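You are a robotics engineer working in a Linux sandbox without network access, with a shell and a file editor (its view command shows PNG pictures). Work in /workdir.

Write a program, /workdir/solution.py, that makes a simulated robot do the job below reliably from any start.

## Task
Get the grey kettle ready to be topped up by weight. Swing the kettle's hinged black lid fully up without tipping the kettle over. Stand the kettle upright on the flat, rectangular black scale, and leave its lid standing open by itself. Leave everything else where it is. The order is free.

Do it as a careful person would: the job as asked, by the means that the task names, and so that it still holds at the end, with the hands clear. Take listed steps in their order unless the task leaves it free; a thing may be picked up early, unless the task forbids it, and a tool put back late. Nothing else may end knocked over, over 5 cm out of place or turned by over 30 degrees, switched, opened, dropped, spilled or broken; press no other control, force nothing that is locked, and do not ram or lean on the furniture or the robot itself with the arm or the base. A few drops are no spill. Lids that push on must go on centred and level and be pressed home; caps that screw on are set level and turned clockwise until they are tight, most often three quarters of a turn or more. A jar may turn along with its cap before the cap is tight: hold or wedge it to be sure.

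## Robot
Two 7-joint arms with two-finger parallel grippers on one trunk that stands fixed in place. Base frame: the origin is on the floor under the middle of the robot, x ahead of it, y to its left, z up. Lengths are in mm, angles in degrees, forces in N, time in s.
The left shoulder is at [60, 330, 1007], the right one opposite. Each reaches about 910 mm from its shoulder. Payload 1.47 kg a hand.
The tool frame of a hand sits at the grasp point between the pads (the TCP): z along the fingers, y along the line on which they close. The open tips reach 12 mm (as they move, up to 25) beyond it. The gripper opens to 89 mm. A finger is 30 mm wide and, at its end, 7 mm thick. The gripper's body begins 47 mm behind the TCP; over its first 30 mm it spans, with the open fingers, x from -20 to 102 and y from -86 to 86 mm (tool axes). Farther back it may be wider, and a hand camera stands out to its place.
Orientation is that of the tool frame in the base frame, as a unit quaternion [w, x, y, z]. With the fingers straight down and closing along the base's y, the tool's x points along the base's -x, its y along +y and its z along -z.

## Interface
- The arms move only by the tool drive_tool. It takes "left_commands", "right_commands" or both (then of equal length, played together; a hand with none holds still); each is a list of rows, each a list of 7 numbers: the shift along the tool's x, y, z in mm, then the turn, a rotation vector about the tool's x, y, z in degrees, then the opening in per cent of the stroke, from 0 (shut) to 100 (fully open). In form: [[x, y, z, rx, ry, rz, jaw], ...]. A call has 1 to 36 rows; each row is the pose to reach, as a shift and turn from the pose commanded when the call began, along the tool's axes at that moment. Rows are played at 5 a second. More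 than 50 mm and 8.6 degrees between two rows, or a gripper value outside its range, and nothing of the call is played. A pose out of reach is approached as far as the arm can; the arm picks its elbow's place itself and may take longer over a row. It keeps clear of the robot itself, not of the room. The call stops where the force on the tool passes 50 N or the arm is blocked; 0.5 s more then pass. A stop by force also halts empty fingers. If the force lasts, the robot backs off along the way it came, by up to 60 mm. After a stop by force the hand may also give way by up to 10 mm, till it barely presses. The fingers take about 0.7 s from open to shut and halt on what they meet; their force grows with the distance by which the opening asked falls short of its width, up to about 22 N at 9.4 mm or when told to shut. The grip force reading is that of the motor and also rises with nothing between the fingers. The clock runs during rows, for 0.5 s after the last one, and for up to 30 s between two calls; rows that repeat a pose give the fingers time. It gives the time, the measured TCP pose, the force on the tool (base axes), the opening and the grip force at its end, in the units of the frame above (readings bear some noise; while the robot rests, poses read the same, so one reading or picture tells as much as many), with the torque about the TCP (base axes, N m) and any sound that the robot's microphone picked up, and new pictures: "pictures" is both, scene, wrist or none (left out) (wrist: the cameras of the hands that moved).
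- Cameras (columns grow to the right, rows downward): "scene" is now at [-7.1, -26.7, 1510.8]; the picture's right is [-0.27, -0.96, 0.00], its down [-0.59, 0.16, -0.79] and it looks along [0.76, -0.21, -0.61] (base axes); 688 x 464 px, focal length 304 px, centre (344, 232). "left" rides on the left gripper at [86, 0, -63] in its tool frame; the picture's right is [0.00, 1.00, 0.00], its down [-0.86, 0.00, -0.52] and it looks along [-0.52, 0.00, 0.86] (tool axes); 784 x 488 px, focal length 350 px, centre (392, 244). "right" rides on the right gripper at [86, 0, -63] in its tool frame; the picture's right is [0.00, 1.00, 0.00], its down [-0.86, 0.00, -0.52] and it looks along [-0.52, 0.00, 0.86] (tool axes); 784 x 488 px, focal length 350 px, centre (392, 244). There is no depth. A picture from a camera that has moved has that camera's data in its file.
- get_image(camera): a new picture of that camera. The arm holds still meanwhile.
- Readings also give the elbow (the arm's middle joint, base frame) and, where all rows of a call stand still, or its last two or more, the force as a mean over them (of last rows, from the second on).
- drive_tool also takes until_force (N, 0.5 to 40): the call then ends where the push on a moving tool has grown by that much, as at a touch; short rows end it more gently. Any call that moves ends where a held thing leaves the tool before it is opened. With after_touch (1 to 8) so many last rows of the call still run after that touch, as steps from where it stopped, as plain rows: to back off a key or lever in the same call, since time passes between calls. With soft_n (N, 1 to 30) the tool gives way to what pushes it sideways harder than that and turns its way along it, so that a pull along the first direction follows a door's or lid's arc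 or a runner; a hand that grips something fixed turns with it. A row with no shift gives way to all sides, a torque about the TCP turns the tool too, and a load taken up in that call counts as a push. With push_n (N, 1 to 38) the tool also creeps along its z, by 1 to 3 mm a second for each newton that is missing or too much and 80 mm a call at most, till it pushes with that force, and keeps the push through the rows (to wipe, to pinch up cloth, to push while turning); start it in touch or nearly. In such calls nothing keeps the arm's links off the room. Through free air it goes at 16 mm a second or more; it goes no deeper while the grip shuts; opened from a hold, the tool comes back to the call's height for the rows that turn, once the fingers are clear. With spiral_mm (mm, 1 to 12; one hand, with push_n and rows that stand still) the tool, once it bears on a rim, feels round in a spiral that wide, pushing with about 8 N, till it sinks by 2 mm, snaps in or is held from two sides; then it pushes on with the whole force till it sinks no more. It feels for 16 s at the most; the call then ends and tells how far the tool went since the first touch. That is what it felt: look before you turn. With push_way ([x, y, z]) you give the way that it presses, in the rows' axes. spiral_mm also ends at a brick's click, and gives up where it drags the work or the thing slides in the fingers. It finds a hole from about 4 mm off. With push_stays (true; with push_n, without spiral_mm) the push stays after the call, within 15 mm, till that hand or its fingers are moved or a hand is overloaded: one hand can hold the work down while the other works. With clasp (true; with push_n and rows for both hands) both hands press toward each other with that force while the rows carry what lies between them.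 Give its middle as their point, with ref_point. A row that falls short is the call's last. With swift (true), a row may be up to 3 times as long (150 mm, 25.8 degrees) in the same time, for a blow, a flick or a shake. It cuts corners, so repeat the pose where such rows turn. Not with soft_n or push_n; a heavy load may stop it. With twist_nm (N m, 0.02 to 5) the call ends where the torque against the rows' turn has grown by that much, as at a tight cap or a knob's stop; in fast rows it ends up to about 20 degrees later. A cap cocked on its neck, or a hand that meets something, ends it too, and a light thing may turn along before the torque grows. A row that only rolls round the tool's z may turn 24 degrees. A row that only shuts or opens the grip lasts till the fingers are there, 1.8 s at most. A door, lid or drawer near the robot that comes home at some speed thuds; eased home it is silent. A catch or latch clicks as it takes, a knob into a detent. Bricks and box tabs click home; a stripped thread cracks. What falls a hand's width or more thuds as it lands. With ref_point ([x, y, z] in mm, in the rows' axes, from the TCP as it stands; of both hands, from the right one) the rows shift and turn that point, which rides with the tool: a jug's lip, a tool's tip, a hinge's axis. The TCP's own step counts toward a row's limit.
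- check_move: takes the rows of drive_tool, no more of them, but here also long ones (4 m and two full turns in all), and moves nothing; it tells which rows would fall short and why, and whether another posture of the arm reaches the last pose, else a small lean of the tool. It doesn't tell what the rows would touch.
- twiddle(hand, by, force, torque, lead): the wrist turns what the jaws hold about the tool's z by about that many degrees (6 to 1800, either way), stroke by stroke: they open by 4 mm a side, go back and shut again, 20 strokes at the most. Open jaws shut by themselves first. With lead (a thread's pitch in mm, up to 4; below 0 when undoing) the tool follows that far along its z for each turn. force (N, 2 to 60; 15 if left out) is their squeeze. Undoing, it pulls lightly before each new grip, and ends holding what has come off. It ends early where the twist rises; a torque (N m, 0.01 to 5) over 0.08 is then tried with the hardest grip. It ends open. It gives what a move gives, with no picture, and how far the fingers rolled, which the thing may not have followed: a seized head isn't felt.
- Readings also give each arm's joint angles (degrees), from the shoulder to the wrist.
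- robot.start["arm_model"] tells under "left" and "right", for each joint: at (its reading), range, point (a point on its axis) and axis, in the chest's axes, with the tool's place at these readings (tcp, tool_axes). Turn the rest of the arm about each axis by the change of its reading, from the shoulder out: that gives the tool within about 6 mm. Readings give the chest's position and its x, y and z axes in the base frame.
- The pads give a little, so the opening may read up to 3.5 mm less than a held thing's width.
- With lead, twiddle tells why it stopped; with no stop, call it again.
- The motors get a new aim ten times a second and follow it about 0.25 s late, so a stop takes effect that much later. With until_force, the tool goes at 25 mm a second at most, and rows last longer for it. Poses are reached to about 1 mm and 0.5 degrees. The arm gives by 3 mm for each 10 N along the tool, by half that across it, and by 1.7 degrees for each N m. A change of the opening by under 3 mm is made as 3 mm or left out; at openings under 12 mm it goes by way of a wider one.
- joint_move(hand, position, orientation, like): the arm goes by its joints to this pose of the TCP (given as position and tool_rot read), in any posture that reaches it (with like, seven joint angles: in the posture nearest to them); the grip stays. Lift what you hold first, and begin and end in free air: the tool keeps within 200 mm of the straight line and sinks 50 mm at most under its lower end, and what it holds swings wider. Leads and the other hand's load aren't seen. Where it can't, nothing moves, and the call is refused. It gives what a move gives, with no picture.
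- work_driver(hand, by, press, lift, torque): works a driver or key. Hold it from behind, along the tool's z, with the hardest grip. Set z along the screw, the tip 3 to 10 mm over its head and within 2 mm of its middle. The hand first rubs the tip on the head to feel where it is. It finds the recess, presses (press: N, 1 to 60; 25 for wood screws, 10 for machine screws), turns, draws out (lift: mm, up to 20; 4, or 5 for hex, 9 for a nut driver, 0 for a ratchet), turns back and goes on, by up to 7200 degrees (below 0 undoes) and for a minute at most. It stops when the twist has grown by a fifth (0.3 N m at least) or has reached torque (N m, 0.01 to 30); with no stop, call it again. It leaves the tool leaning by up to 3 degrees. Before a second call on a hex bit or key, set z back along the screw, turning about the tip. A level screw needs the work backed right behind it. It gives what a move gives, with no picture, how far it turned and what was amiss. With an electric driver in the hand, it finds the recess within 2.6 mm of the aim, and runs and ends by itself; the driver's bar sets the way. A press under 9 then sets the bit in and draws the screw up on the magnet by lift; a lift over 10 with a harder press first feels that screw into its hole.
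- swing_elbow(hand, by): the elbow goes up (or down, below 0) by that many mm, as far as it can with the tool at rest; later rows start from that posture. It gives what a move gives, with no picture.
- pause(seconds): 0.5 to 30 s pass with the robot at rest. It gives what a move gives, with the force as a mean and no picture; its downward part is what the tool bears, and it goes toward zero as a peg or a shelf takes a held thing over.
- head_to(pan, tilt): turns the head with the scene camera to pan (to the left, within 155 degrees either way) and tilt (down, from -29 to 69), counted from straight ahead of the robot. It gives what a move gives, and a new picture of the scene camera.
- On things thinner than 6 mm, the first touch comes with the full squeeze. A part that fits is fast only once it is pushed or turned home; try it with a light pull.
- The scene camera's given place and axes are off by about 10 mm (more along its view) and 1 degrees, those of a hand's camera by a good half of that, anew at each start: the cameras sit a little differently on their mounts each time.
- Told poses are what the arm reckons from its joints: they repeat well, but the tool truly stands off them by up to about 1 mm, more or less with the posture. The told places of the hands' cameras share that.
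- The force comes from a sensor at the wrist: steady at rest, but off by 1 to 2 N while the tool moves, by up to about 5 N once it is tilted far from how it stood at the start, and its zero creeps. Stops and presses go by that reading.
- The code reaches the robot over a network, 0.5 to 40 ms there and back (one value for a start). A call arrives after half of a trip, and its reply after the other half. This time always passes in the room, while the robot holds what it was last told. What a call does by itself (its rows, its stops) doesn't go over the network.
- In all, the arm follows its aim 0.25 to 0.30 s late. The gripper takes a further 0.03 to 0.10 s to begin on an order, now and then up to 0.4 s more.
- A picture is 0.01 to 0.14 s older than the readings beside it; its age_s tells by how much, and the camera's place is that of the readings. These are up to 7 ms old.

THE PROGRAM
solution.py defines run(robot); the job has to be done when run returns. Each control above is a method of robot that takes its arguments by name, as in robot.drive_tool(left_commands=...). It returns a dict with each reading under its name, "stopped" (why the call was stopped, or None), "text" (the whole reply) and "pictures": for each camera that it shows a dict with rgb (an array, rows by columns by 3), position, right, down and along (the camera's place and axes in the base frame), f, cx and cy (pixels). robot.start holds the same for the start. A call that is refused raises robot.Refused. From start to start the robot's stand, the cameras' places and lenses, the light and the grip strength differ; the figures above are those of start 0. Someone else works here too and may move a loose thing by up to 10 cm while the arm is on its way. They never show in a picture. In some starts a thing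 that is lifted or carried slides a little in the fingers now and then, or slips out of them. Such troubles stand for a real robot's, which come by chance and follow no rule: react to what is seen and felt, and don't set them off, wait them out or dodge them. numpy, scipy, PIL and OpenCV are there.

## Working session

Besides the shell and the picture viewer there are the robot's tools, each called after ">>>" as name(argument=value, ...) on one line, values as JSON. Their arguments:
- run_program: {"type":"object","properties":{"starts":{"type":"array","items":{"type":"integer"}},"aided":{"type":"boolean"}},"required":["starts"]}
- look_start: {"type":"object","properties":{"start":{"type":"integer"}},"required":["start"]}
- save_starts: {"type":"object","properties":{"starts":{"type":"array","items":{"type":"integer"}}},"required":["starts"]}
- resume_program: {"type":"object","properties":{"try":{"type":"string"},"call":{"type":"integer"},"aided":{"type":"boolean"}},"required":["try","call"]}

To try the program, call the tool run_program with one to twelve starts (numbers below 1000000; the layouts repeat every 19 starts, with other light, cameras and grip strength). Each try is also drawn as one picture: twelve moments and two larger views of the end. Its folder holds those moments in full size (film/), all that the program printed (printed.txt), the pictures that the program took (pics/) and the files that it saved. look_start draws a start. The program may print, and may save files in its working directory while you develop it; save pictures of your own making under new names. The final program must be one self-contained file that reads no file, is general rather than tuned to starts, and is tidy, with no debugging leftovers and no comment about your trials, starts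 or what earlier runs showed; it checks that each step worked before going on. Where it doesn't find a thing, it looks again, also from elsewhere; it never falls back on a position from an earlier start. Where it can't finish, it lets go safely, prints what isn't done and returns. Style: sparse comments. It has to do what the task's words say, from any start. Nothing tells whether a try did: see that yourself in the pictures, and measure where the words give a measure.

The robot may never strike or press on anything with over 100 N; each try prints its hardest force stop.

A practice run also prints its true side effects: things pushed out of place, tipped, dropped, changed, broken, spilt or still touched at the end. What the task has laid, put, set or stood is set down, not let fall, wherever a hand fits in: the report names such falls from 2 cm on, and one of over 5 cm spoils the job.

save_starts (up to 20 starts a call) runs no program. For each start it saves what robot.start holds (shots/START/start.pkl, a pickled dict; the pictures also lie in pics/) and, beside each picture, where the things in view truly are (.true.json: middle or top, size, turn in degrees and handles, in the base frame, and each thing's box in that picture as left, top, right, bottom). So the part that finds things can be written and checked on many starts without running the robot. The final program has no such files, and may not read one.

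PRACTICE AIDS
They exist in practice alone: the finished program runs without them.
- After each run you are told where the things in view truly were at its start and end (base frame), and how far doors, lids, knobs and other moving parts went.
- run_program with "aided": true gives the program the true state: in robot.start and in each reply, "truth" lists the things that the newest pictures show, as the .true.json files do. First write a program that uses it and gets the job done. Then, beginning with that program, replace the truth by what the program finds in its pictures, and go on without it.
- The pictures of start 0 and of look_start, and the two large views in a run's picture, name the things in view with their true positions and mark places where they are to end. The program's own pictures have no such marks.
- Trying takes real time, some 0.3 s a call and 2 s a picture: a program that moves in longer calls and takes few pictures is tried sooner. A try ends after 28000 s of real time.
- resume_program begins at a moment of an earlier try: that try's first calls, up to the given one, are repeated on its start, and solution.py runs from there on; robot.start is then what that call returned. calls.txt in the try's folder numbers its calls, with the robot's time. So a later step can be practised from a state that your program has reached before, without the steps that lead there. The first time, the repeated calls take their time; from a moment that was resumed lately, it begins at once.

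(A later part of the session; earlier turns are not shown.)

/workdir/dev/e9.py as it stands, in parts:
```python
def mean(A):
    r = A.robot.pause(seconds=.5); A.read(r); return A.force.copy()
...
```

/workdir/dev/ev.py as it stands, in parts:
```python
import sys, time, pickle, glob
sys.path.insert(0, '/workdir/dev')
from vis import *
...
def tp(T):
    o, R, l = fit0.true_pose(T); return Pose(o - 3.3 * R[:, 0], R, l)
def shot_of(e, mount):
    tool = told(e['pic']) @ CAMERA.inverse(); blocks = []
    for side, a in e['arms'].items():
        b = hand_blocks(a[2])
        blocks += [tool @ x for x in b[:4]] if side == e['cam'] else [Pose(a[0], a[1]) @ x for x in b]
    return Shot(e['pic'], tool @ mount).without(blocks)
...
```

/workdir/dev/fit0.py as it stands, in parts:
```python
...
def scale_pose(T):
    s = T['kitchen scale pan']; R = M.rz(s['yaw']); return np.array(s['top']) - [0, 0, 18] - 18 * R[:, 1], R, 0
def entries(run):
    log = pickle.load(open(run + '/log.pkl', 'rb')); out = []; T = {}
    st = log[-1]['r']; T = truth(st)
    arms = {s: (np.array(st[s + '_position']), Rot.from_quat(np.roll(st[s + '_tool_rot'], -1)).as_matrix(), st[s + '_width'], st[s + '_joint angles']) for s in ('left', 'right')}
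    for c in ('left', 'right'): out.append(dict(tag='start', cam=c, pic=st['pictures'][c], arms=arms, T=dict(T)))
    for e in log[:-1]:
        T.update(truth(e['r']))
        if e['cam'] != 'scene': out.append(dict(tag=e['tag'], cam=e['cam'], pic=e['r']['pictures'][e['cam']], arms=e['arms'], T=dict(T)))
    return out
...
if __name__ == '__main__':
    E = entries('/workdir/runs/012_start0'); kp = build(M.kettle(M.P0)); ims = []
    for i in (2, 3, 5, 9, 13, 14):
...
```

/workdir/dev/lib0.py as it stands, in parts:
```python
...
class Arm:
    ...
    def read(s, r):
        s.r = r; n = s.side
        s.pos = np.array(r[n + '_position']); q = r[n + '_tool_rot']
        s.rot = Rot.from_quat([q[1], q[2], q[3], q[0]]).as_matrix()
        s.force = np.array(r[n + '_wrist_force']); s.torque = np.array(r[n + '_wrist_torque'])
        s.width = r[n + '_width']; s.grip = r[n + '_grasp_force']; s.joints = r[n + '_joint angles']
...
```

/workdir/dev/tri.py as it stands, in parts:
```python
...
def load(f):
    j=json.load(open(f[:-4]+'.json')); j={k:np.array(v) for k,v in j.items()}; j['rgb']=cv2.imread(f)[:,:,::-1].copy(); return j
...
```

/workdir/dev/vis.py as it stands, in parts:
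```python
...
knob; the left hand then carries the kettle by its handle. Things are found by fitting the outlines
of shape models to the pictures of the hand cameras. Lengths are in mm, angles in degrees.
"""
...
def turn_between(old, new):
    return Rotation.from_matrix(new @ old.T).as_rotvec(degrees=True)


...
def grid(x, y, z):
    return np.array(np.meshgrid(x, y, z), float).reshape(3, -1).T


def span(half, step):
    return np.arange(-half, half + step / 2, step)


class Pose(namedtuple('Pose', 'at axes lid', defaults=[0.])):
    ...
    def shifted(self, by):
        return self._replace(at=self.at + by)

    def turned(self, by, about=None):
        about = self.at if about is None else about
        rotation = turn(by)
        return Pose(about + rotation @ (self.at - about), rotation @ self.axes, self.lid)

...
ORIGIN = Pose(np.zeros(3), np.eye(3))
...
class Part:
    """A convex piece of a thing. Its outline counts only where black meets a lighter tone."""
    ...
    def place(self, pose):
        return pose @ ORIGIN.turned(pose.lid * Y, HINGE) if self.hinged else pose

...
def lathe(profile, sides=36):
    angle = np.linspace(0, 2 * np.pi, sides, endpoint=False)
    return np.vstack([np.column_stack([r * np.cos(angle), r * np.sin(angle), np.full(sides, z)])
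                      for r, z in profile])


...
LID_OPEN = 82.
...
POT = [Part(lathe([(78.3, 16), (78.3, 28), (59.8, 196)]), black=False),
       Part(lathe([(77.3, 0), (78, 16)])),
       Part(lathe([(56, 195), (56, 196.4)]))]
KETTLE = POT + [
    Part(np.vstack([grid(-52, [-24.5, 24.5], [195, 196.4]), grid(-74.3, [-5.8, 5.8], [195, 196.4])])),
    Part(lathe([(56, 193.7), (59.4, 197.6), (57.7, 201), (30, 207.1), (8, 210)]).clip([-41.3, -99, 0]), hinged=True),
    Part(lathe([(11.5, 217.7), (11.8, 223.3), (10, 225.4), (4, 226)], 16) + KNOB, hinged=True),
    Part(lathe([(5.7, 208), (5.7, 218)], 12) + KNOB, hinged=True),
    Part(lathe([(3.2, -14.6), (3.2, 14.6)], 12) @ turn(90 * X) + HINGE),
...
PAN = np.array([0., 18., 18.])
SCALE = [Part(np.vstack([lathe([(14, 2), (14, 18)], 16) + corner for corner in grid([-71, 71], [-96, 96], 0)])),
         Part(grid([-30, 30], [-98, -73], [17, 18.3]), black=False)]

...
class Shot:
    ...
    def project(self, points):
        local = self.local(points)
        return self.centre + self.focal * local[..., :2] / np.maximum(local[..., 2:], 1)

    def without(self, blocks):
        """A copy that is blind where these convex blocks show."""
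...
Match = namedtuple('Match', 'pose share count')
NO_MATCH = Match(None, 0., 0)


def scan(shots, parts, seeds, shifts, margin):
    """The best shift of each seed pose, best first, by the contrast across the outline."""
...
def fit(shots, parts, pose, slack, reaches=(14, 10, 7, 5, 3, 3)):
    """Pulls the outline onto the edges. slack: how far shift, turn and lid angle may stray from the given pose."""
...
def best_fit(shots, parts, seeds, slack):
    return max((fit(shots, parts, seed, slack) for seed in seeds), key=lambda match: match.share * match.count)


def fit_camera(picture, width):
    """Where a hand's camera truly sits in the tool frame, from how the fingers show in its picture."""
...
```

View /workdir/pics/z.png

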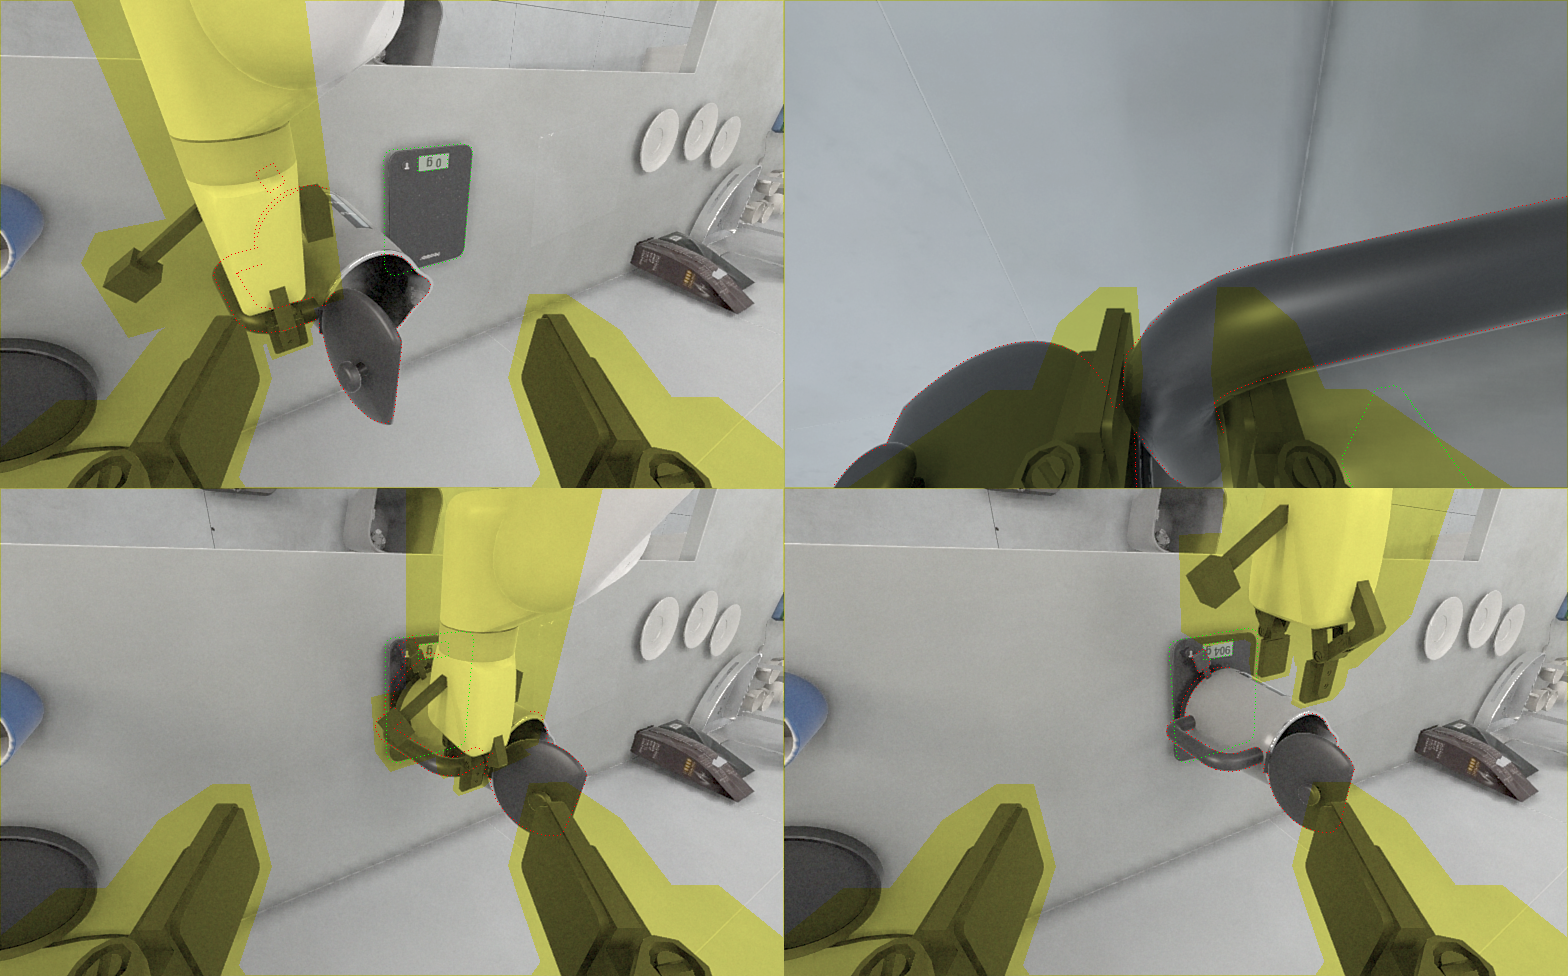

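```bash
cd /workdir; cat >> dev/vis.py <<'EOF'


def blocks_of(parts, pose):
    return [part.place(pose) @ part.points for part in parts]


def spun(pose, half, step):
    return [pose.turned(angle * Z) for angle in np.arange(-half, half + 1 - step * (half == 180), step)]


def places_ahead(height):
    return [ORIGIN.shifted(at) for at in grid(np.arange(420, 900, 140), span(490, 140), height)]


def search_kettle(shots, seeds, heights):
    """First the round pot alone, then the whole kettle in every direction with the lid shut and open."""
    pots = scan(shots, POT, seeds, grid(span(70, 10), span(70, 10), heights), 7)[:2]
    seeds = [pose._replace(lid=lid) for pot in pots for pose in spun(pot, 180, 20) for lid in (0, LID_OPEN)]
    seeds = scan(shots, KETTLE, seeds, grid(span(18, 6), span(18, 6), span(16, 8)), 6)
    return best_fit(shots, KETTLE, seeds[:4], LOOSE)


def search_scale(shots, seeds):
    seeds = [pose for seed in seeds for pose in spun(seed, 180, 15)]
    return best_fit(shots, SCALE, scan(shots, SCALE, seeds, grid(span(70, 10), span(70, 10), 0), 8)[:6], FLAT)
EOF
python3 - <<'EOF'
s=open('/workdir/dev/vis.py').read()
s=s.replace("NO_MATCH = Match(None, 0., 0)\n","NO_MATCH = Match(None, 0., 0)\nLOOSE = [30, 30, 30, 8, 8, 15, 10]\nFLAT = [30, 30, 2, .05, .05, 15, 1]\n")
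open('/workdir/dev/vis.py','w').write(s)
EOF
cat > dev/ev2.py <<'EOF'
import sys; sys.path.insert(0,'/workdir/dev')
from ev import *
import json
for n in map(int, sys.argv[1:]):
    st = pickle.load(open(f'/workdir/shots/{n}/start.pkl', 'rb')); T = {}
    for f in glob.glob(f'/workdir/shots/{n}/pics/*.true.json'):
        j = json.load(open(f)); T.update({x['name']: x for x in (j['things'] if isinstance(j, dict) else j)})
    arms = {s: (np.array(st[s + '_position']), Rotation.from_quat(np.roll(st[s + '_tool_rot'], -1)).as_matrix(), st[s + '_width']) for s in ('left', 'right')}
    t = time.time(); shots = []; cs = []
    for c in ('left', 'right'):
        m = fit_camera(st['pictures'][c], arms[c][2]); cs.append(m.share)
        shots.append(shot_of(dict(pic=st['pictures'][c], cam=c, arms=arms), m.pose))
    k = search_kettle(shots, places_ahead(780), span(60, 20)); t1 = time.time(); K = tp(T)
    s = search_scale([x.without(blocks_of(KETTLE, k.pose)) for x in shots], places_ahead(k.pose.at[2])); S = Pose(*fit0.scale_pose(T))
    print(n, np.array(cs) * 100, 'K', k.pose.at - K.at, turn_between(K.axes, k.pose.axes), round(k.pose.lid), round(k.share, 2), k.count, 'S', s.pose.at - S.at, turn_between(S.axes, s.pose.axes)[2].round(1), round(s.share, 2), s.count, 't', round(t1 - t, 1), round(time.time() - t1, 1), flush=True)
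EOF
export OMP_NUM_THREADS=1 OPENBLAS_NUM_THREADS=1; python3 dev/ev2.py $(seq 0 9) > /tmp/o1 2>&1 & python3 dev/ev2.py $(seq 10 18) > /tmp/o2 2>&1; wait; cat /tmp/o1 /tmp/o2
```

```text
0 [88.9 78.6] K [ 1.4 -1.5 -7.7] [-0.4  0.   0.3] 0 0.9 222 S [ 4.2  1.6 -8.2] 0.2 0.64 116 t 3.6 2.9
1 [81.9 98.2] K [ 0.1  1.8 -0.5] [0.4 0.1 0.2] 1 0.88 247 S [ 3.5  0.9 -2.2] 0.0 0.68 141 t 3.3 2.7
2 [83.6 89.3] K [ 0.2 -2.   1.1] [-0.2  0.1 -0.5] 0 0.92 216 S [ 3.  -2.8 -1.3] -0.7 0.74 137 t 3.4 3.0
3 [84.4 83.9] K [ 1.3 -3.1 -0.5] [0.1 0.1 0.3] 0 0.93 258 S [ 5.8 -2.4 -5. ] -0.3 0.78 147 t 3.7 3.3
4 [79.5 95.8] K [10.5 -8.5 -6.6] [-2.3 -2.  -2. ] 0 0.65 155 S [14.8 -4.  -5.9] 179.8 0.63 112 t 3.9 3.0
5 [90.5 85.3] K [ 1.5  5.4 -5.2] [2.3 1.  1.4] 0 0.68 186 S [ 6.8  5.7 -6.6] 0.7 0.61 112 t 3.8 3.8
6 [88.1 69. ] K [-0.4  0.1 -0.7] [0.1 0.1 0.2] 0 0.91 209 S [ 1.  -0.4 -1.5] -0.2 0.78 135 t 4.3 3.3
7 [83.7 99. ] K [ 1.5  3.6 -7.3] [0.5 0.2 0.6] 0 0.8 223 S [ 2.8  6.  -7.7] -0.2 0.66 133 t 4.2 3.8
8 [87.9 77.8] K [ 0.2 -0.1 -4.3] [-0.   0.4  0.3] 0 0.93 239 S [ 2.3  2.2 -7.4] -0.0 0.71 127 t 4.1 3.8
9 [75.  86.6] K [ 0.8 -1.6 -1.6] [ 0.   0.1 -0. ] 0 0.9 209 S [ 2.9 -0.6 -4.1] -0.3 0.73 141 t 4.6 3.3
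10 [89.7 88.3] K [ 1.  -1.9 -1.8] [0.1 0.1 0.3] 0 0.66 145 S [-0.5 -3.7 -2.7] -0.4 0.74 136 t 3.4 3.1
11 [68.2 72.1] K [ 5.1  0.4 -5.1] [0.6 0.3 0.7] 0 0.87 242 S [ 9.6  3.7 -8.1] 0.4 0.72 139 t 3.6 2.5
12 [84.3 73.9] K [ 3.5 -0.3 -4.2] [ 0.1  0.2 -0. ] 1 0.94 205 S [ 8.   0.9 -4.9] -179.9 0.75 120 t 3.6 3.1
13 [80.7 81.8] K [-2.8  0.   2.2] [-0.2 -0.2 -0.5] 0 0.91 256 S [-1.5 -1.8  0.5] -0.4 0.72 147 t 3.9 3.4
14 [78.6 69. ] K [-2.1  3.  -0. ] [ 0.2 -0.   0.3] 0 0.9 251 S [-2.   1.8 -2.9] 0.0 0.77 144 t 3.7 3.4
15 [80.9 89. ] K [-0.2 -2.1 -5.3] [0.2 0.7 0.4] 0 0.94 255 S [ 3.4 -0.5 -8.6] 0.1 0.73 135 t 3.9 3.4
16 [77.5 87.3] K [-3.8 -1.4 -1. ] [-0.3  0.8 -0.3] 3 0.75 196 S [ 1.6 -1.6 -1.9] -0.1 0.66 125 t 3.9 3.2
17 [83.5 79.6] K [ 2.4 -2.6 -0.1] [0.3 0.  0.7] 0 0.67 144 S [ 4.2  0.5 -2.3] 0.6 0.67 118 t 3.7 3.0
18 [99.1 74.6] K [-2.6  1.1  1.6] [ 0.2 -0.2 -0.4] 0 0.91 223 S [-2.3 -2.5  0.4] -1.1 0.73 121 t 3.4 2.8
```

```bash
cd /workdir; cat > /tmp/a.py <<'EOF'
import sys; sys.path.insert(0,'/workdir/dev')
from ev import *
ims=[]
for r,tag in (('012_start0','start'),('012_start9','start'),('011_start3','grip0'),('012_start12','end')):
    E = fit0.entries('/workdir/runs/'+r); c='left'
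    mount=max([fit_camera(e['pic'], e['arms'][c][2]) for e in E if e['cam']==c and e['tag'] in ('start','lid0','grip0')],key=lambda m:m.share*m.count).pose
    e=[e for e in E if e['cam']==c and e['tag']==tag][0]; s=shot_of(e,mount); S=Pose(*fit0.scale_pose(e['T']))
    m=fit([s],SCALE[:1],S,FLAT); S=m.pose or S; print(m.share)
    U,V=np.meshgrid(np.arange(-100,100,.5),np.arange(125,-125,-.5))
    im=cv2.remap(e['pic']['rgb'],s.project(S@np.stack([U,V,0*U+18],-1)).astype('f4'),None,cv2.INTER_CUBIC)
    im=(255*(im/255)**.6).astype('u1')
    for k in range(-100,100,20): im[::3,(k+100)*2]=(255,255,0); cv2.putText(im,str(k),((k+100)*2,12),0,.35,(255,255,0))
    for k in range(-120,125,20): im[(125-k)*2,::3]=(255,255,0); cv2.putText(im,str(k),(0,(125-k)*2),0,.35,(255,255,0))
    ims.append(im)
cv2.imwrite('/workdir/pics/z.png',np.hstack(ims)[:,:,::-1])
EOF
export OMP_NUM_THREADS=1 OPENBLAS_NUM_THREADS=1; python3 /tmp/a.py
```

```text
0.7530864197530864
0.735632183908046
0.8363636363636363
0.2222222222222222
```

View /workdir/pics/z.png

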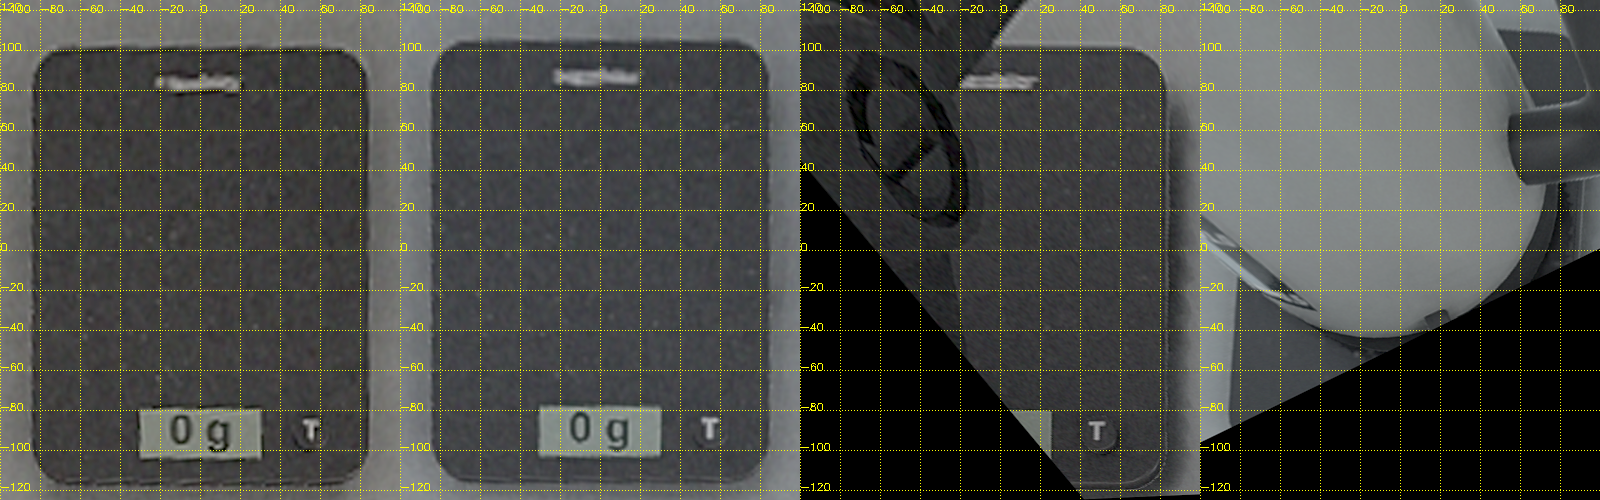

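```bash
cd /workdir; cat > /tmp/a.py <<'EOF'
import sys; sys.path.insert(0,'/workdir/dev')
from ev import *
D=[]
for r in sorted(glob.glob('/workdir/runs/012_*')) + sorted(glob.glob('/workdir/runs/011_start[23]')):
    E = fit0.entries(r)
    mount={c:max([fit_camera(e['pic'], e['arms'][c][2]) for e in E if e['cam']==c and e['tag'] in ('start','lid0','grip0')],key=lambda m:m.share*m.count).pose for c in ('left','right')}
    for e in E:
        if (e['tag'],e['cam']) in (('start','left'),('start','right'),('free','right'),('up','right')):
            D.append((shot_of(e,mount[e['cam']]).without(blocks_of(KETTLE,tp(e['T']))),Pose(*fit0.scale_pose(e['T']))))
for z0 in (8,11,14,16):
  for rr in (16,20):
    parts=[Part(np.vstack([lathe([(rr, z0), (rr, 18)], 16) + c for c in grid([rr-85, 85-rr], [rr-110, 110-rr], 0)])),SCALE[1]]
    v=[]
    for s,S in D:
        m=fit([s],parts,S,FLAT); v.append(np.r_[(m.pose.at-S.at)@S.axes,m.share*100])
    print(z0,rr,np.mean(v,0),np.std(v,0),np.min(v,0)[3])
EOF
export OMP_NUM_THREADS=1 OPENBLAS_NUM_THREADS=1; python3 /tmp/a.py
```

```text
8 16 [ 2.7  1.3 -1.1 87.5] [ 3.2  3.   0.9 13.7] 28.57142857142857
8 20 [ 2.3  1.2 -1.2 88.9] [ 3.   3.   0.8 13.8] 30.120481927710845
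11 16 [ 1.7  1.  -1.5 92.5] [ 2.5  2.8  0.6 13.4] 28.235294117647058
11 20 [ 1.6  0.9 -1.5 94.3] [ 2.3  2.7  0.6 13.4] 30.120481927710845
14 16 [ 2.1  0.4 -1.2 95.3] [ 2.1  2.7  0.5 13. ] 28.57142857142857
14 20 [ 2.1  0.3 -1.1 95.9] [ 2.1  2.6  0.5 12.8] 30.120481927710845
16 16 [ 2.5 -0.1 -0.9 95.2] [ 2.2  2.6  0.5 13. ] 28.57142857142857
16 20 [ 2.6 -0.2 -0.7 95.9] [ 2.2  2.6  0.5 12.8] 30.120481927710845
```

```bash
cd /workdir; sed -i 's/lathe(\[(14, 2), (14, 18)\], 16) + corner for corner in grid(\[-71, 71\], \[-96, 96\], 0)/lathe([(19, 14), (19, 18)], 16) + corner for corner in grid([-66, 66], [-91, 91], 0)/; s/grid(\[-30, 30\], \[-98, -73\], \[17, 18.3\])/grid([-30, 30], [-97.5, -72.5], [17, 18.3])/' dev/vis.py
cat > /tmp/a.py <<'EOF'
import sys; sys.path.insert(0,'/workdir/dev')
from ev import *
from collections import defaultdict
rng=np.random.default_rng(int(sys.argv[1])); tr=defaultdict(list); fa=defaultdict(list)
for r in (sorted(glob.glob('/workdir/runs/012_*')) + sorted(glob.glob('/workdir/runs/011_start[23]')))[int(sys.argv[1])::2]:
    E = fit0.entries(r)
    mount={c:max([fit_camera(e['pic'], e['arms'][c][2]) for e in E if e['cam']==c and e['tag'] in ('start','lid0','grip0')],key=lambda m:m.share*m.count).pose for c in ('left','right')}
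    for e in E:
        k=e['tag'],e['cam']
        if k not in [(t,'right') for t in ('lid0','lid1','open')]+[(t,'left') for t in ('grip0','grip1','grip2','grip3','shut','out','end')]: continue
        T=tp(e['T']); s=shot_of(e,mount[e['cam']]); m0=fit([s],KETTLE,T,LOOSE); tr[k].append(m0.share)
        for d in (8,12,20,30,50,80,100,'lid'):
            a=rng.uniform(0,7)
            p=T._replace(lid=82-T.lid) if d=='lid' else T.shifted(d*np.array([np.cos(a),np.sin(a),0])).turned([0,0,rng.normal(0,d/12)])
            m=fit([s],KETTLE,p,LOOSE)
            if m.pose and (np.linalg.norm(m.pose@[50,0,190]-m0.pose@[50,0,190])>4 or abs(m.pose.lid-m0.pose.lid)>10): fa[k].append((round(float(m.share),2),m.count,d))
for k in tr: print(k,round(min(tr[k]),2),len(fa[k]),sorted(fa[k],key=lambda x:-x[0])[:4])
EOF
export OMP_NUM_THREADS=1 OPENBLAS_NUM_THREADS=1; python3 /tmp/a.py 0 > /tmp/o1 & python3 /tmp/a.py 1 >/tmp/o2; wait; cat /tmp/o1 /tmp/o2
```

```text
('lid0', 'right') 0.95 20 [(0.84, 147, 20), (0.57, 112, 'lid'), (0.57, 116, 'lid'), (0.57, 109, 'lid')]
('lid1', 'right') 0.93 26 [(0.76, 170, 12), (0.72, 165, 12), (0.54, 136, 'lid'), (0.51, 123, 'lid')]
('open', 'right') 0.89 23 [(0.68, 109, 'lid'), (0.67, 114, 'lid'), (0.66, 108, 'lid'), (0.64, 104, 'lid')]
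('grip0', 'left') 0.83 21 [(0.79, 196, 'lid'), (0.78, 200, 'lid'), (0.76, 191, 'lid'), (0.76, 205, 20)]
('grip1', 'left') 0.89 19 [(0.79, 217, 'lid'), (0.79, 218, 'lid'), (0.77, 216, 'lid'), (0.76, 243, 'lid')]
('grip2', 'left') 0.8 19 [(0.77, 251, 'lid'), (0.75, 250, 'lid'), (0.75, 216, 'lid'), (0.73, 243, 'lid')]
('grip3', 'left') 0.81 19 [(0.78, 222, 'lid'), (0.75, 224, 'lid'), (0.68, 228, 'lid'), (0.29, 104, 12)]
('shut', 'left') 0.78 21 [(0.81, 133, 'lid'), (0.77, 119, 'lid'), (0.76, 119, 'lid'), (0.55, 131, 20)]
('out', 'left') 0.75 26 [(0.65, 221, 'lid'), (0.64, 232, 'lid'), (0.62, 210, 'lid'), (0.57, 220, 'lid')]
('end', 'left') 0.78 21 [(0.72, 133, 'lid'), (0.66, 170, 'lid'), (0.66, 176, 'lid'), (0.61, 173, 'lid')]
('lid0', 'right') 0.96 16 [(0.82, 139, 30), (0.58, 118, 'lid'), (0.57, 114, 'lid'), (0.55, 110, 'lid')]
('lid1', 'right') 0.92 20 [(0.76, 175, 12), (0.52, 129, 'lid'), (0.51, 133, 'lid'), (0.5, 127, 'lid')]
('open', 'right') 0.89 16 [(0.66, 108, 'lid'), (0.65, 116, 'lid'), (0.64, 106, 'lid'), (0.4, 98, 20)]
('grip0', 'left') 0.81 21 [(0.78, 194, 'lid'), (0.75, 192, 'lid'), (0.73, 186, 'lid'), (0.73, 218, 'lid')]
('grip1', 'left') 0.85 19 [(0.8, 219, 'lid'), (0.76, 206, 'lid'), (0.74, 202, 'lid'), (0.69, 217, 'lid')]
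('grip2', 'left') 0.81 18 [(0.77, 250, 'lid'), (0.76, 177, 'lid'), (0.72, 201, 'lid'), (0.69, 225, 'lid')]
('grip3', 'left') 0.83 12 [(0.84, 228, 'lid'), (0.75, 217, 'lid'), (0.31, 104, 12), (0.25, 96, 20)]
('shut', 'left') 0.8 15 [(0.9, 125, 'lid'), (0.81, 118, 'lid'), (0.77, 126, 'lid'), (0.46, 120, 30)]
('out', 'left') 0.7 15 [(0.6, 198, 'lid'), (0.58, 212, 'lid'), (0.57, 212, 'lid'), (0.4, 156, 30)]
('end', 'left') 0.72 15 [(0.72, 140, 'lid'), (0.63, 171, 'lid'), (0.55, 160, 'lid'), (0.28, 76, 50)]
```

```bash
cd /workdir && ls dev && cat dev/vis.py
```

```text
P.json
ba.py
e1.py
e2.py
e3.py
e4.py
e5.py
e6.py
e7.py
e8.py
e9.py
ev.py
ev2.py
fit0.py
fix.pkl
k2.py
k3.py
kin.py
lib0.py
model0.py
mont.py
tri.py
vis.py
"""Opens the kettle's lid and stands the kettle on the scale.

The left hand holds the kettle down by its spout while the right hand swings the lid up by its
knob; the left hand then carries the kettle by its handle. Things are found by fitting the outlines
of shape models to the pictures of the hand cameras. Lengths are in mm, angles in degrees.
"""
from collections import namedtuple
from copy import copy

import cv2
import numpy as np
from scipy.spatial import ConvexHull
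from scipy.spatial.transform import Rotation

X, Y, Z = np.eye(3)


# ---------------------------------------------------------------- geometry

def turn(vector):
    return Rotation.from_rotvec(vector, degrees=True).as_matrix()


def turn_between(old, new):
    return Rotation.from_matrix(new @ old.T).as_rotvec(degrees=True)


def pointing(z, x):
    z = np.divide(z, np.linalg.norm(z))
    y = np.cross(z, x)
    y /= np.linalg.norm(y)
    return np.column_stack([np.cross(y, z), y, z])


def grid(x, y, z):
    return np.array(np.meshgrid(x, y, z), float).reshape(3, -1).T


def span(half, step):
    return np.arange(-half, half + step / 2, step)


class Pose(namedtuple('Pose', 'at axes lid', defaults=[0.])):
    def __matmul__(self, other):
        if isinstance(other, Pose):
            return Pose(self @ other.at, self.axes @ other.axes, other.lid)
        return self.at + np.asarray(other, float) @ self.axes.T

    def inverse(self):
        return Pose(-self.at @ self.axes, self.axes.T)

    def shifted(self, by):
        return self._replace(at=self.at + by)

    def turned(self, by, about=None):
        about = self.at if about is None else about
        rotation = turn(by)
        return Pose(about + rotation @ (self.at - about), rotation @ self.axes, self.lid)

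    def upright(self):
        return self._replace(axes=pointing(Z, self.axes[:, 0]))

    def tilt(self):
        return np.degrees(np.arccos(min(1., self.axes[2, 2])))

    def gap(self, other):
        return np.linalg.norm(other.at - self.at), np.linalg.norm(turn_between(self.axes, other.axes))


ORIGIN = Pose(np.zeros(3), np.eye(3))


# ---------------------------------------------------------------- shape models

class Part:
    """A convex piece of a thing. Its outline counts only where black meets a lighter tone."""

    def __init__(self, points, black=True, hinged=False):
        hull = ConvexHull(points)
        self.points = points[hull.vertices]
        self.planes = np.unique(hull.equations.round(4), axis=0).astype('f4')
        self.black, self.hinged = black, hinged

    def place(self, pose):
        return pose @ ORIGIN.turned(pose.lid * Y, HINGE) if self.hinged else pose

    def depth(self, place, eye, rays):
        normals = self.planes[:, :3]
        outside = normals @ (place.inverse() @ eye).astype('f4') + self.planes[:, 3]
        rate = (rays @ place.axes).astype('f4') @ normals.T
        crossing = -outside / np.where(rate == 0, np.float32(1e-9), rate)
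        enter = np.where(rate < 0, crossing, 0).max(1)
        leave = np.where(rate < 0, np.inf, crossing).min(1)
        return np.where(enter < leave, enter, np.inf)


def lathe(profile, sides=36):
    angle = np.linspace(0, 2 * np.pi, sides, endpoint=False)
    return np.vstack([np.column_stack([r * np.cos(angle), r * np.sin(angle), np.full(sides, z)])
                      for r, z in profile])


def tube(path, radius):
    path = np.insert(np.array(path, float), 1, 0, axis=1)
    ways = np.diff(path, axis=0)
    ways /= np.linalg.norm(ways, axis=1, keepdims=True)
    ways = np.vstack([ways[0], ways[1:] + ways[:-1], ways[-1]])
    rings = [Pose(at, pointing(way, Y)) @ lathe([(radius, 0)], 16) for at, way in zip(path, ways)]
    return [Part(np.vstack(pair)) for pair in zip(rings, rings[1:])]


# Kettle axes: the origin under the middle of its foot, x toward the handle, z up.
HINGE = np.array([62., 0., 198.6])
KNOB = np.array([-12.7, 0., 0.])
LID_OPEN = 82.
FOOT = lathe([(78, 0)])
POT = [Part(lathe([(78.3, 16), (78.3, 28), (59.8, 196)]), black=False),
       Part(lathe([(77.3, 0), (78, 16)])),
       Part(lathe([(56, 195), (56, 196.4)]))]
KETTLE = POT + [
    Part(np.vstack([grid(-52, [-24.5, 24.5], [195, 196.4]), grid(-74.3, [-5.8, 5.8], [195, 196.4])])),
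    Part(lathe([(56, 193.7), (59.4, 197.6), (57.7, 201), (30, 207.1), (8, 210)]).clip([-41.3, -99, 0]), hinged=True),
    Part(lathe([(11.5, 217.7), (11.8, 223.3), (10, 225.4), (4, 226)], 16) + KNOB, hinged=True),
    Part(lathe([(5.7, 208), (5.7, 218)], 12) + KNOB, hinged=True),
    Part(lathe([(3.2, -14.6), (3.2, 14.6)], 12) @ turn(90 * X) + HINGE),
    Part(grid([97, 125.8], [-12.6, 12.6], [20, 22.8]) @ turn(60 * Z)),
    *tube([(60, 177.2), (95.7, 180.4), (106.3, 177.8), (116.9, 168.9), (121.9, 157.7), (126.7, 70.5),
           (123, 58.7), (116.8, 50.4), (107.8, 44.7), (71, 34.3)], 11.4)]

# Scale axes: the origin under its middle, y away from the display, z up.
PAN = np.array([0., 18., 18.])
SCALE = [Part(np.vstack([lathe([(19, 14), (19, 18)], 16) + corner for corner in grid([-66, 66], [-91, 91], 0)])),
         Part(grid([-30, 30], [-97.5, -72.5], [17, 18.3]), black=False)]

CAMERA = Pose(np.array([85.9, .85, -62.5]), pointing([-.5169, 0, .8561], Y))


def tip_reach(width):
    return np.sqrt(55 ** 2 - (width / 2 - 8.9) ** 2) - 30


def fingers(width):
    """Pad, plate and back of both fingers, in tool axes."""
    parts = []
    for side in (-1, 1):
        for half, layer, front, chamfer in ((14.5, (0, 1.6), -.7, 1.6), (17, (1.6, 6.2), -.4, 2.9),
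                                            (9.3, (6.2, 12.9), -12.4, 0)):
            y = side * (width / 2 + np.array(layer))
            points = np.vstack([grid([-half, half], y, [-36, front - chamfer]),
                                grid([chamfer - half, half - chamfer], y, front)])
            parts.append(Part(points + tip_reach(width) * Z))
    return parts


def hand_blocks(width):
    """Blocks that enclose a hand, in tool axes; the first four are its fingers."""
    blocks, tip, y = [], tip_reach(width), width / 2
    for side in (-1, 1):
        blocks += [np.vstack([grid([-19, 19], side * (y + np.array([-2, 9])), tip + 3),
                              grid([-19, 19], side * (y + np.array([-2, 17])), [tip - 12, tip - 45])]),
                   np.vstack([grid([-20, 22], side * (y + np.array([-2, 24])), tip - 34),
                              grid([-20, 22], [0, side * 80], -60)])]
    return blocks + [grid([-45, 45], [-65, 65], [-55, -300]), grid([0, 108], [-20, 20], [-42, -110])]


# ---------------------------------------------------------------- pictures

class Shot:
    def __init__(self, picture, camera):
        self.picture, self.camera = picture, camera
        self.focal = picture['f']
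        self.centre = np.array([picture['cx'], picture['cy']]) - .5
        self.grey = cv2.GaussianBlur(picture['rgb'].astype('f4').mean(2), (0, 0), .8)
        level = np.percentile(self.grey[::4, ::4], 60)
        self.tone = np.log(self.grey.clip(.25 * level, level) / level)
        self.tone[[0, -1]] = self.tone[:, [0, -1]] = np.nan

    def local(self, points):
        return (points - self.camera.at) @ self.camera.axes

    def project(self, points):
        local = self.local(points)
        return self.centre + self.focal * local[..., :2] / np.maximum(local[..., 2:], 1)

    def without(self, blocks):
        """A copy that is blind where these convex blocks show."""
        shot = copy(self)
        shot.tone = self.tone.copy()
        for block in blocks:
            block = block[self.local(block)[:, 2] > 15]
            if len(block) > 2:
                cv2.fillConvexPoly(shot.tone, cv2.convexHull(self.project(block).astype('i4')), np.nan)
        return shot

    def tone_at(self, pixels):
        return cv2.remap(self.tone, pixels.astype('f4'), None, cv2.INTER_NEAREST, borderMode=cv2.BORDER_REPLICATE)

    def outline(self, parts, pose, spacing):
        """Points where black should border on light, their normals in the picture, and if they are on the lid."""
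        places = [part.place(pose) for part in parts]
        rows = [np.empty((0, 6))]
        for index, (part, place) in enumerate(zip(parts, places)):
            points = place @ part.points
            if self.local(points)[:, 2].min() < 20:
                continue
            ring = cv2.convexHull(self.project(points).astype('f4'), returnPoints=False)[:, 0]
            points = points[np.append(ring, ring[0])]
            sides = np.diff(self.project(points), axis=0)
            lengths = np.linalg.norm(sides, axis=1)
            ends = lengths.cumsum()
            marks = np.arange(spacing / 2, ends[-1], max(spacing, ends[-1] / 300))
            k = np.searchsorted(ends, marks)
            back = ((ends[k] - marks) / lengths[k])[:, None]
            rows.append(np.column_stack([back * points[k] + (1 - back) * points[k + 1],
                                         sides[k, ::-1] * [1, -1] / lengths[k, None], np.full(len(k), index)]))
        points, normals, owner = np.hsplit(np.vstack(rows), [3, 5])
        owner = owner[:, 0].astype(int)
        probes = np.vstack([self.project(points) + offset * normals for offset in (-.5, .7, 3)])
        rays = np.column_stack([(probes - self.centre) / self.focal, np.ones(len(probes))]) @ self.camera.axes.T
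        depths = [part.depth(place, self.camera.at, rays) for part, place in zip(parts, places)]
        hit = np.argmin(depths + [np.full(len(rays), 1e9)], axis=0).reshape(3, -1)
        black = np.array([part.black for part in parts] + [False])[hit]
        keep = (hit[0] == owner) & (black[1] != black[0]) & (black[2] != black[0])
        normals[~black[0]] *= -1
        return points[keep], normals[keep], np.array([part.hinged for part in parts])[owner[keep]]

    def edges(self, pixels, normals, reach):
        """How far along each normal the best step from black to light lies, and whether there is one."""
        steps = span(reach + 3, 1)
        line = (pixels[:, None] + steps[:, None] * normals[:, None]).astype('f4')
        grey = cv2.remap(self.grey, line, None, cv2.INTER_LINEAR, borderMode=cv2.BORDER_REPLICATE)
        tone = self.tone_at(line)
        slope = grey[:, 2:] - grey[:, :-2]
        before, here, after = slope[:, 1:-3], slope[:, 2:-2], slope[:, 3:-1]
        contrast = np.nan_to_num(tone[:, 6:] - tone[:, :-6]) * ((here >= before) & (here >= after))
        merit = contrast.clip(0, .5) * np.sqrt(here.clip(0)) * np.exp(-.7 * (steps[3:-3] / reach) ** 2)
        best = np.arange(len(line)), merit.argmax(1)
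        bend = np.minimum(before[best] - 2 * here[best] + after[best], -1e-6)
        return steps[3:-3][best[1]] + (.5 * (before[best] - after[best]) / bend).clip(-.5, .5), contrast[best] > .2


# ---------------------------------------------------------------- finding things

Match = namedtuple('Match', 'pose share count')
NO_MATCH = Match(None, 0., 0)
LOOSE = [30, 30, 30, 8, 8, 15, 10]
FLAT = [30, 30, 2, .05, .05, 15, 1]


def scan(shots, parts, seeds, shifts, margin):
    """The best shift of each seed pose, best first, by the contrast across the outline."""
    ranked = []
    for seed in seeds:
        score = np.zeros(len(shifts))
        for shot in shots:
            zoom = shot.focal / max(shot.local(seed.at)[2], 100)
            points, normals, _ = shot.outline(parts, seed, 10 * zoom)
            if len(points):
                pixels, across = shot.project(points + shifts[:, None]), margin * zoom * normals
                contrast = shot.tone_at(pixels + across) - shot.tone_at(pixels - across)
                score += np.nan_to_num(contrast).clip(-.5, .5).mean(1)
        ranked.append((score.max(), seed.shifted(shifts[score.argmax()])))
    return [pose for _, pose in sorted(ranked, key=lambda entry: -entry[0])]


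def fit(shots, parts, pose, slack, reaches=(14, 10, 7, 5, 3, 3)):
    """Pulls the outline onto the edges. slack: how far shift, turn and lid angle may stray from the given pose."""
    first, stiffness = pose, np.array(slack, float) ** -2
    for reach in reaches:
        rows, misses, seen = [], [], 0
        for shot in shots:
            points, normals, hinged = shot.outline(parts, pose, 5)
            if not len(points):
                continue
            pixels = shot.project(points)
            visible = np.isfinite(shot.tone_at(pixels[:, None] + np.array([[-3], [3]]) * normals[:, None])).all(1)
            offsets, found = shot.edges(pixels, normals, reach)
            slant = ((pixels - shot.centre) * normals).sum(1) / shot.focal
            pull = np.column_stack([normals, -slant]) @ shot.camera.axes.T * shot.focal / shot.local(points)[:, 2:]
            swing = hinged * (np.cross(points - pose @ HINGE, pull) @ pose.axes[:, 1])
            row = np.column_stack([pull, np.radians(np.cross(points - pose.at, pull)), np.radians(swing)])
            rows.append(row[visible & found])
            misses.append(offsets[visible & found])
            seen += visible.sum()
        if seen < 20:
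            return NO_MATCH
        rows, misses, step = np.vstack(rows), np.concatenate(misses), np.zeros(7)
        strayed = np.r_[pose.at - first.at, turn_between(first.axes, pose.axes), pose.lid - first.lid]
        for _ in range(4):
            weighted = rows.T * .2 / (1 + (3 * (misses - rows @ step) / reach) ** 2)
            step = np.linalg.solve(weighted @ rows + np.diag(stiffness), weighted @ misses - stiffness * strayed)
        pose = Pose(pose.at + step[:3], turn(step[3:6]) @ pose.axes, np.clip(pose.lid + step[6], 0, LID_OPEN + 2))
    count = int((abs(misses - rows @ step) < 1.8).sum())
    return Match(pose, count / seen, count)


def best_fit(shots, parts, seeds, slack):
    return max((fit(shots, parts, seed, slack) for seed in seeds), key=lambda match: match.share * match.count)


def fit_camera(picture, width):
    """Where a hand's camera truly sits in the tool frame, from how the fingers show in its picture."""
    shot = Shot(picture, CAMERA._replace(at=np.zeros(3)))
    shot.tone[int(shot.project(np.array([10, 0, tip_reach(width) - 29]) - CAMERA.at)[1]):] = np.nan
    parts = [Part(part.points - CAMERA.at) for part in fingers(width)]
    seeds = [ORIGIN.shifted(z * Z) for z in span(15, 6)]
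    seeds = scan([shot], parts, seeds, grid(span(20, 2), span(16, 1), span(2, 2)), 1.3)
    match = best_fit([shot], parts, seeds, [20, 20, 20, .6, .6, .6, 1])
    return match._replace(pose=match.pose and match.pose.inverse().shifted(CAMERA.at) @ shot.camera)


def blocks_of(parts, pose):
    return [part.place(pose) @ part.points for part in parts]


def spun(pose, half, step):
    return [pose.turned(angle * Z) for angle in np.arange(-half, half + 1 - step * (half == 180), step)]


def places_ahead(height):
    return [ORIGIN.shifted(at) for at in grid(np.arange(420, 900, 140), span(490, 140), height)]


def search_kettle(shots, seeds, heights):
    """First the round pot alone, then the whole kettle in every direction with the lid shut and open."""
    pots = scan(shots, POT, seeds, grid(span(70, 10), span(70, 10), heights), 7)[:2]
    seeds = [pose._replace(lid=lid) for pot in pots for pose in spun(pot, 180, 20) for lid in (0, LID_OPEN)]
    seeds = scan(shots, KETTLE, seeds, grid(span(18, 6), span(18, 6), span(16, 8)), 6)
    return best_fit(shots, KETTLE, seeds[:4], LOOSE)


def search_scale(shots, seeds):
    seeds = [pose for seed in seeds for pose in spun(seed, 180, 15)]
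    return best_fit(shots, SCALE, scan(shots, SCALE, seeds, grid(span(70, 10), span(70, 10), 0), 8)[:6], FLAT)
```

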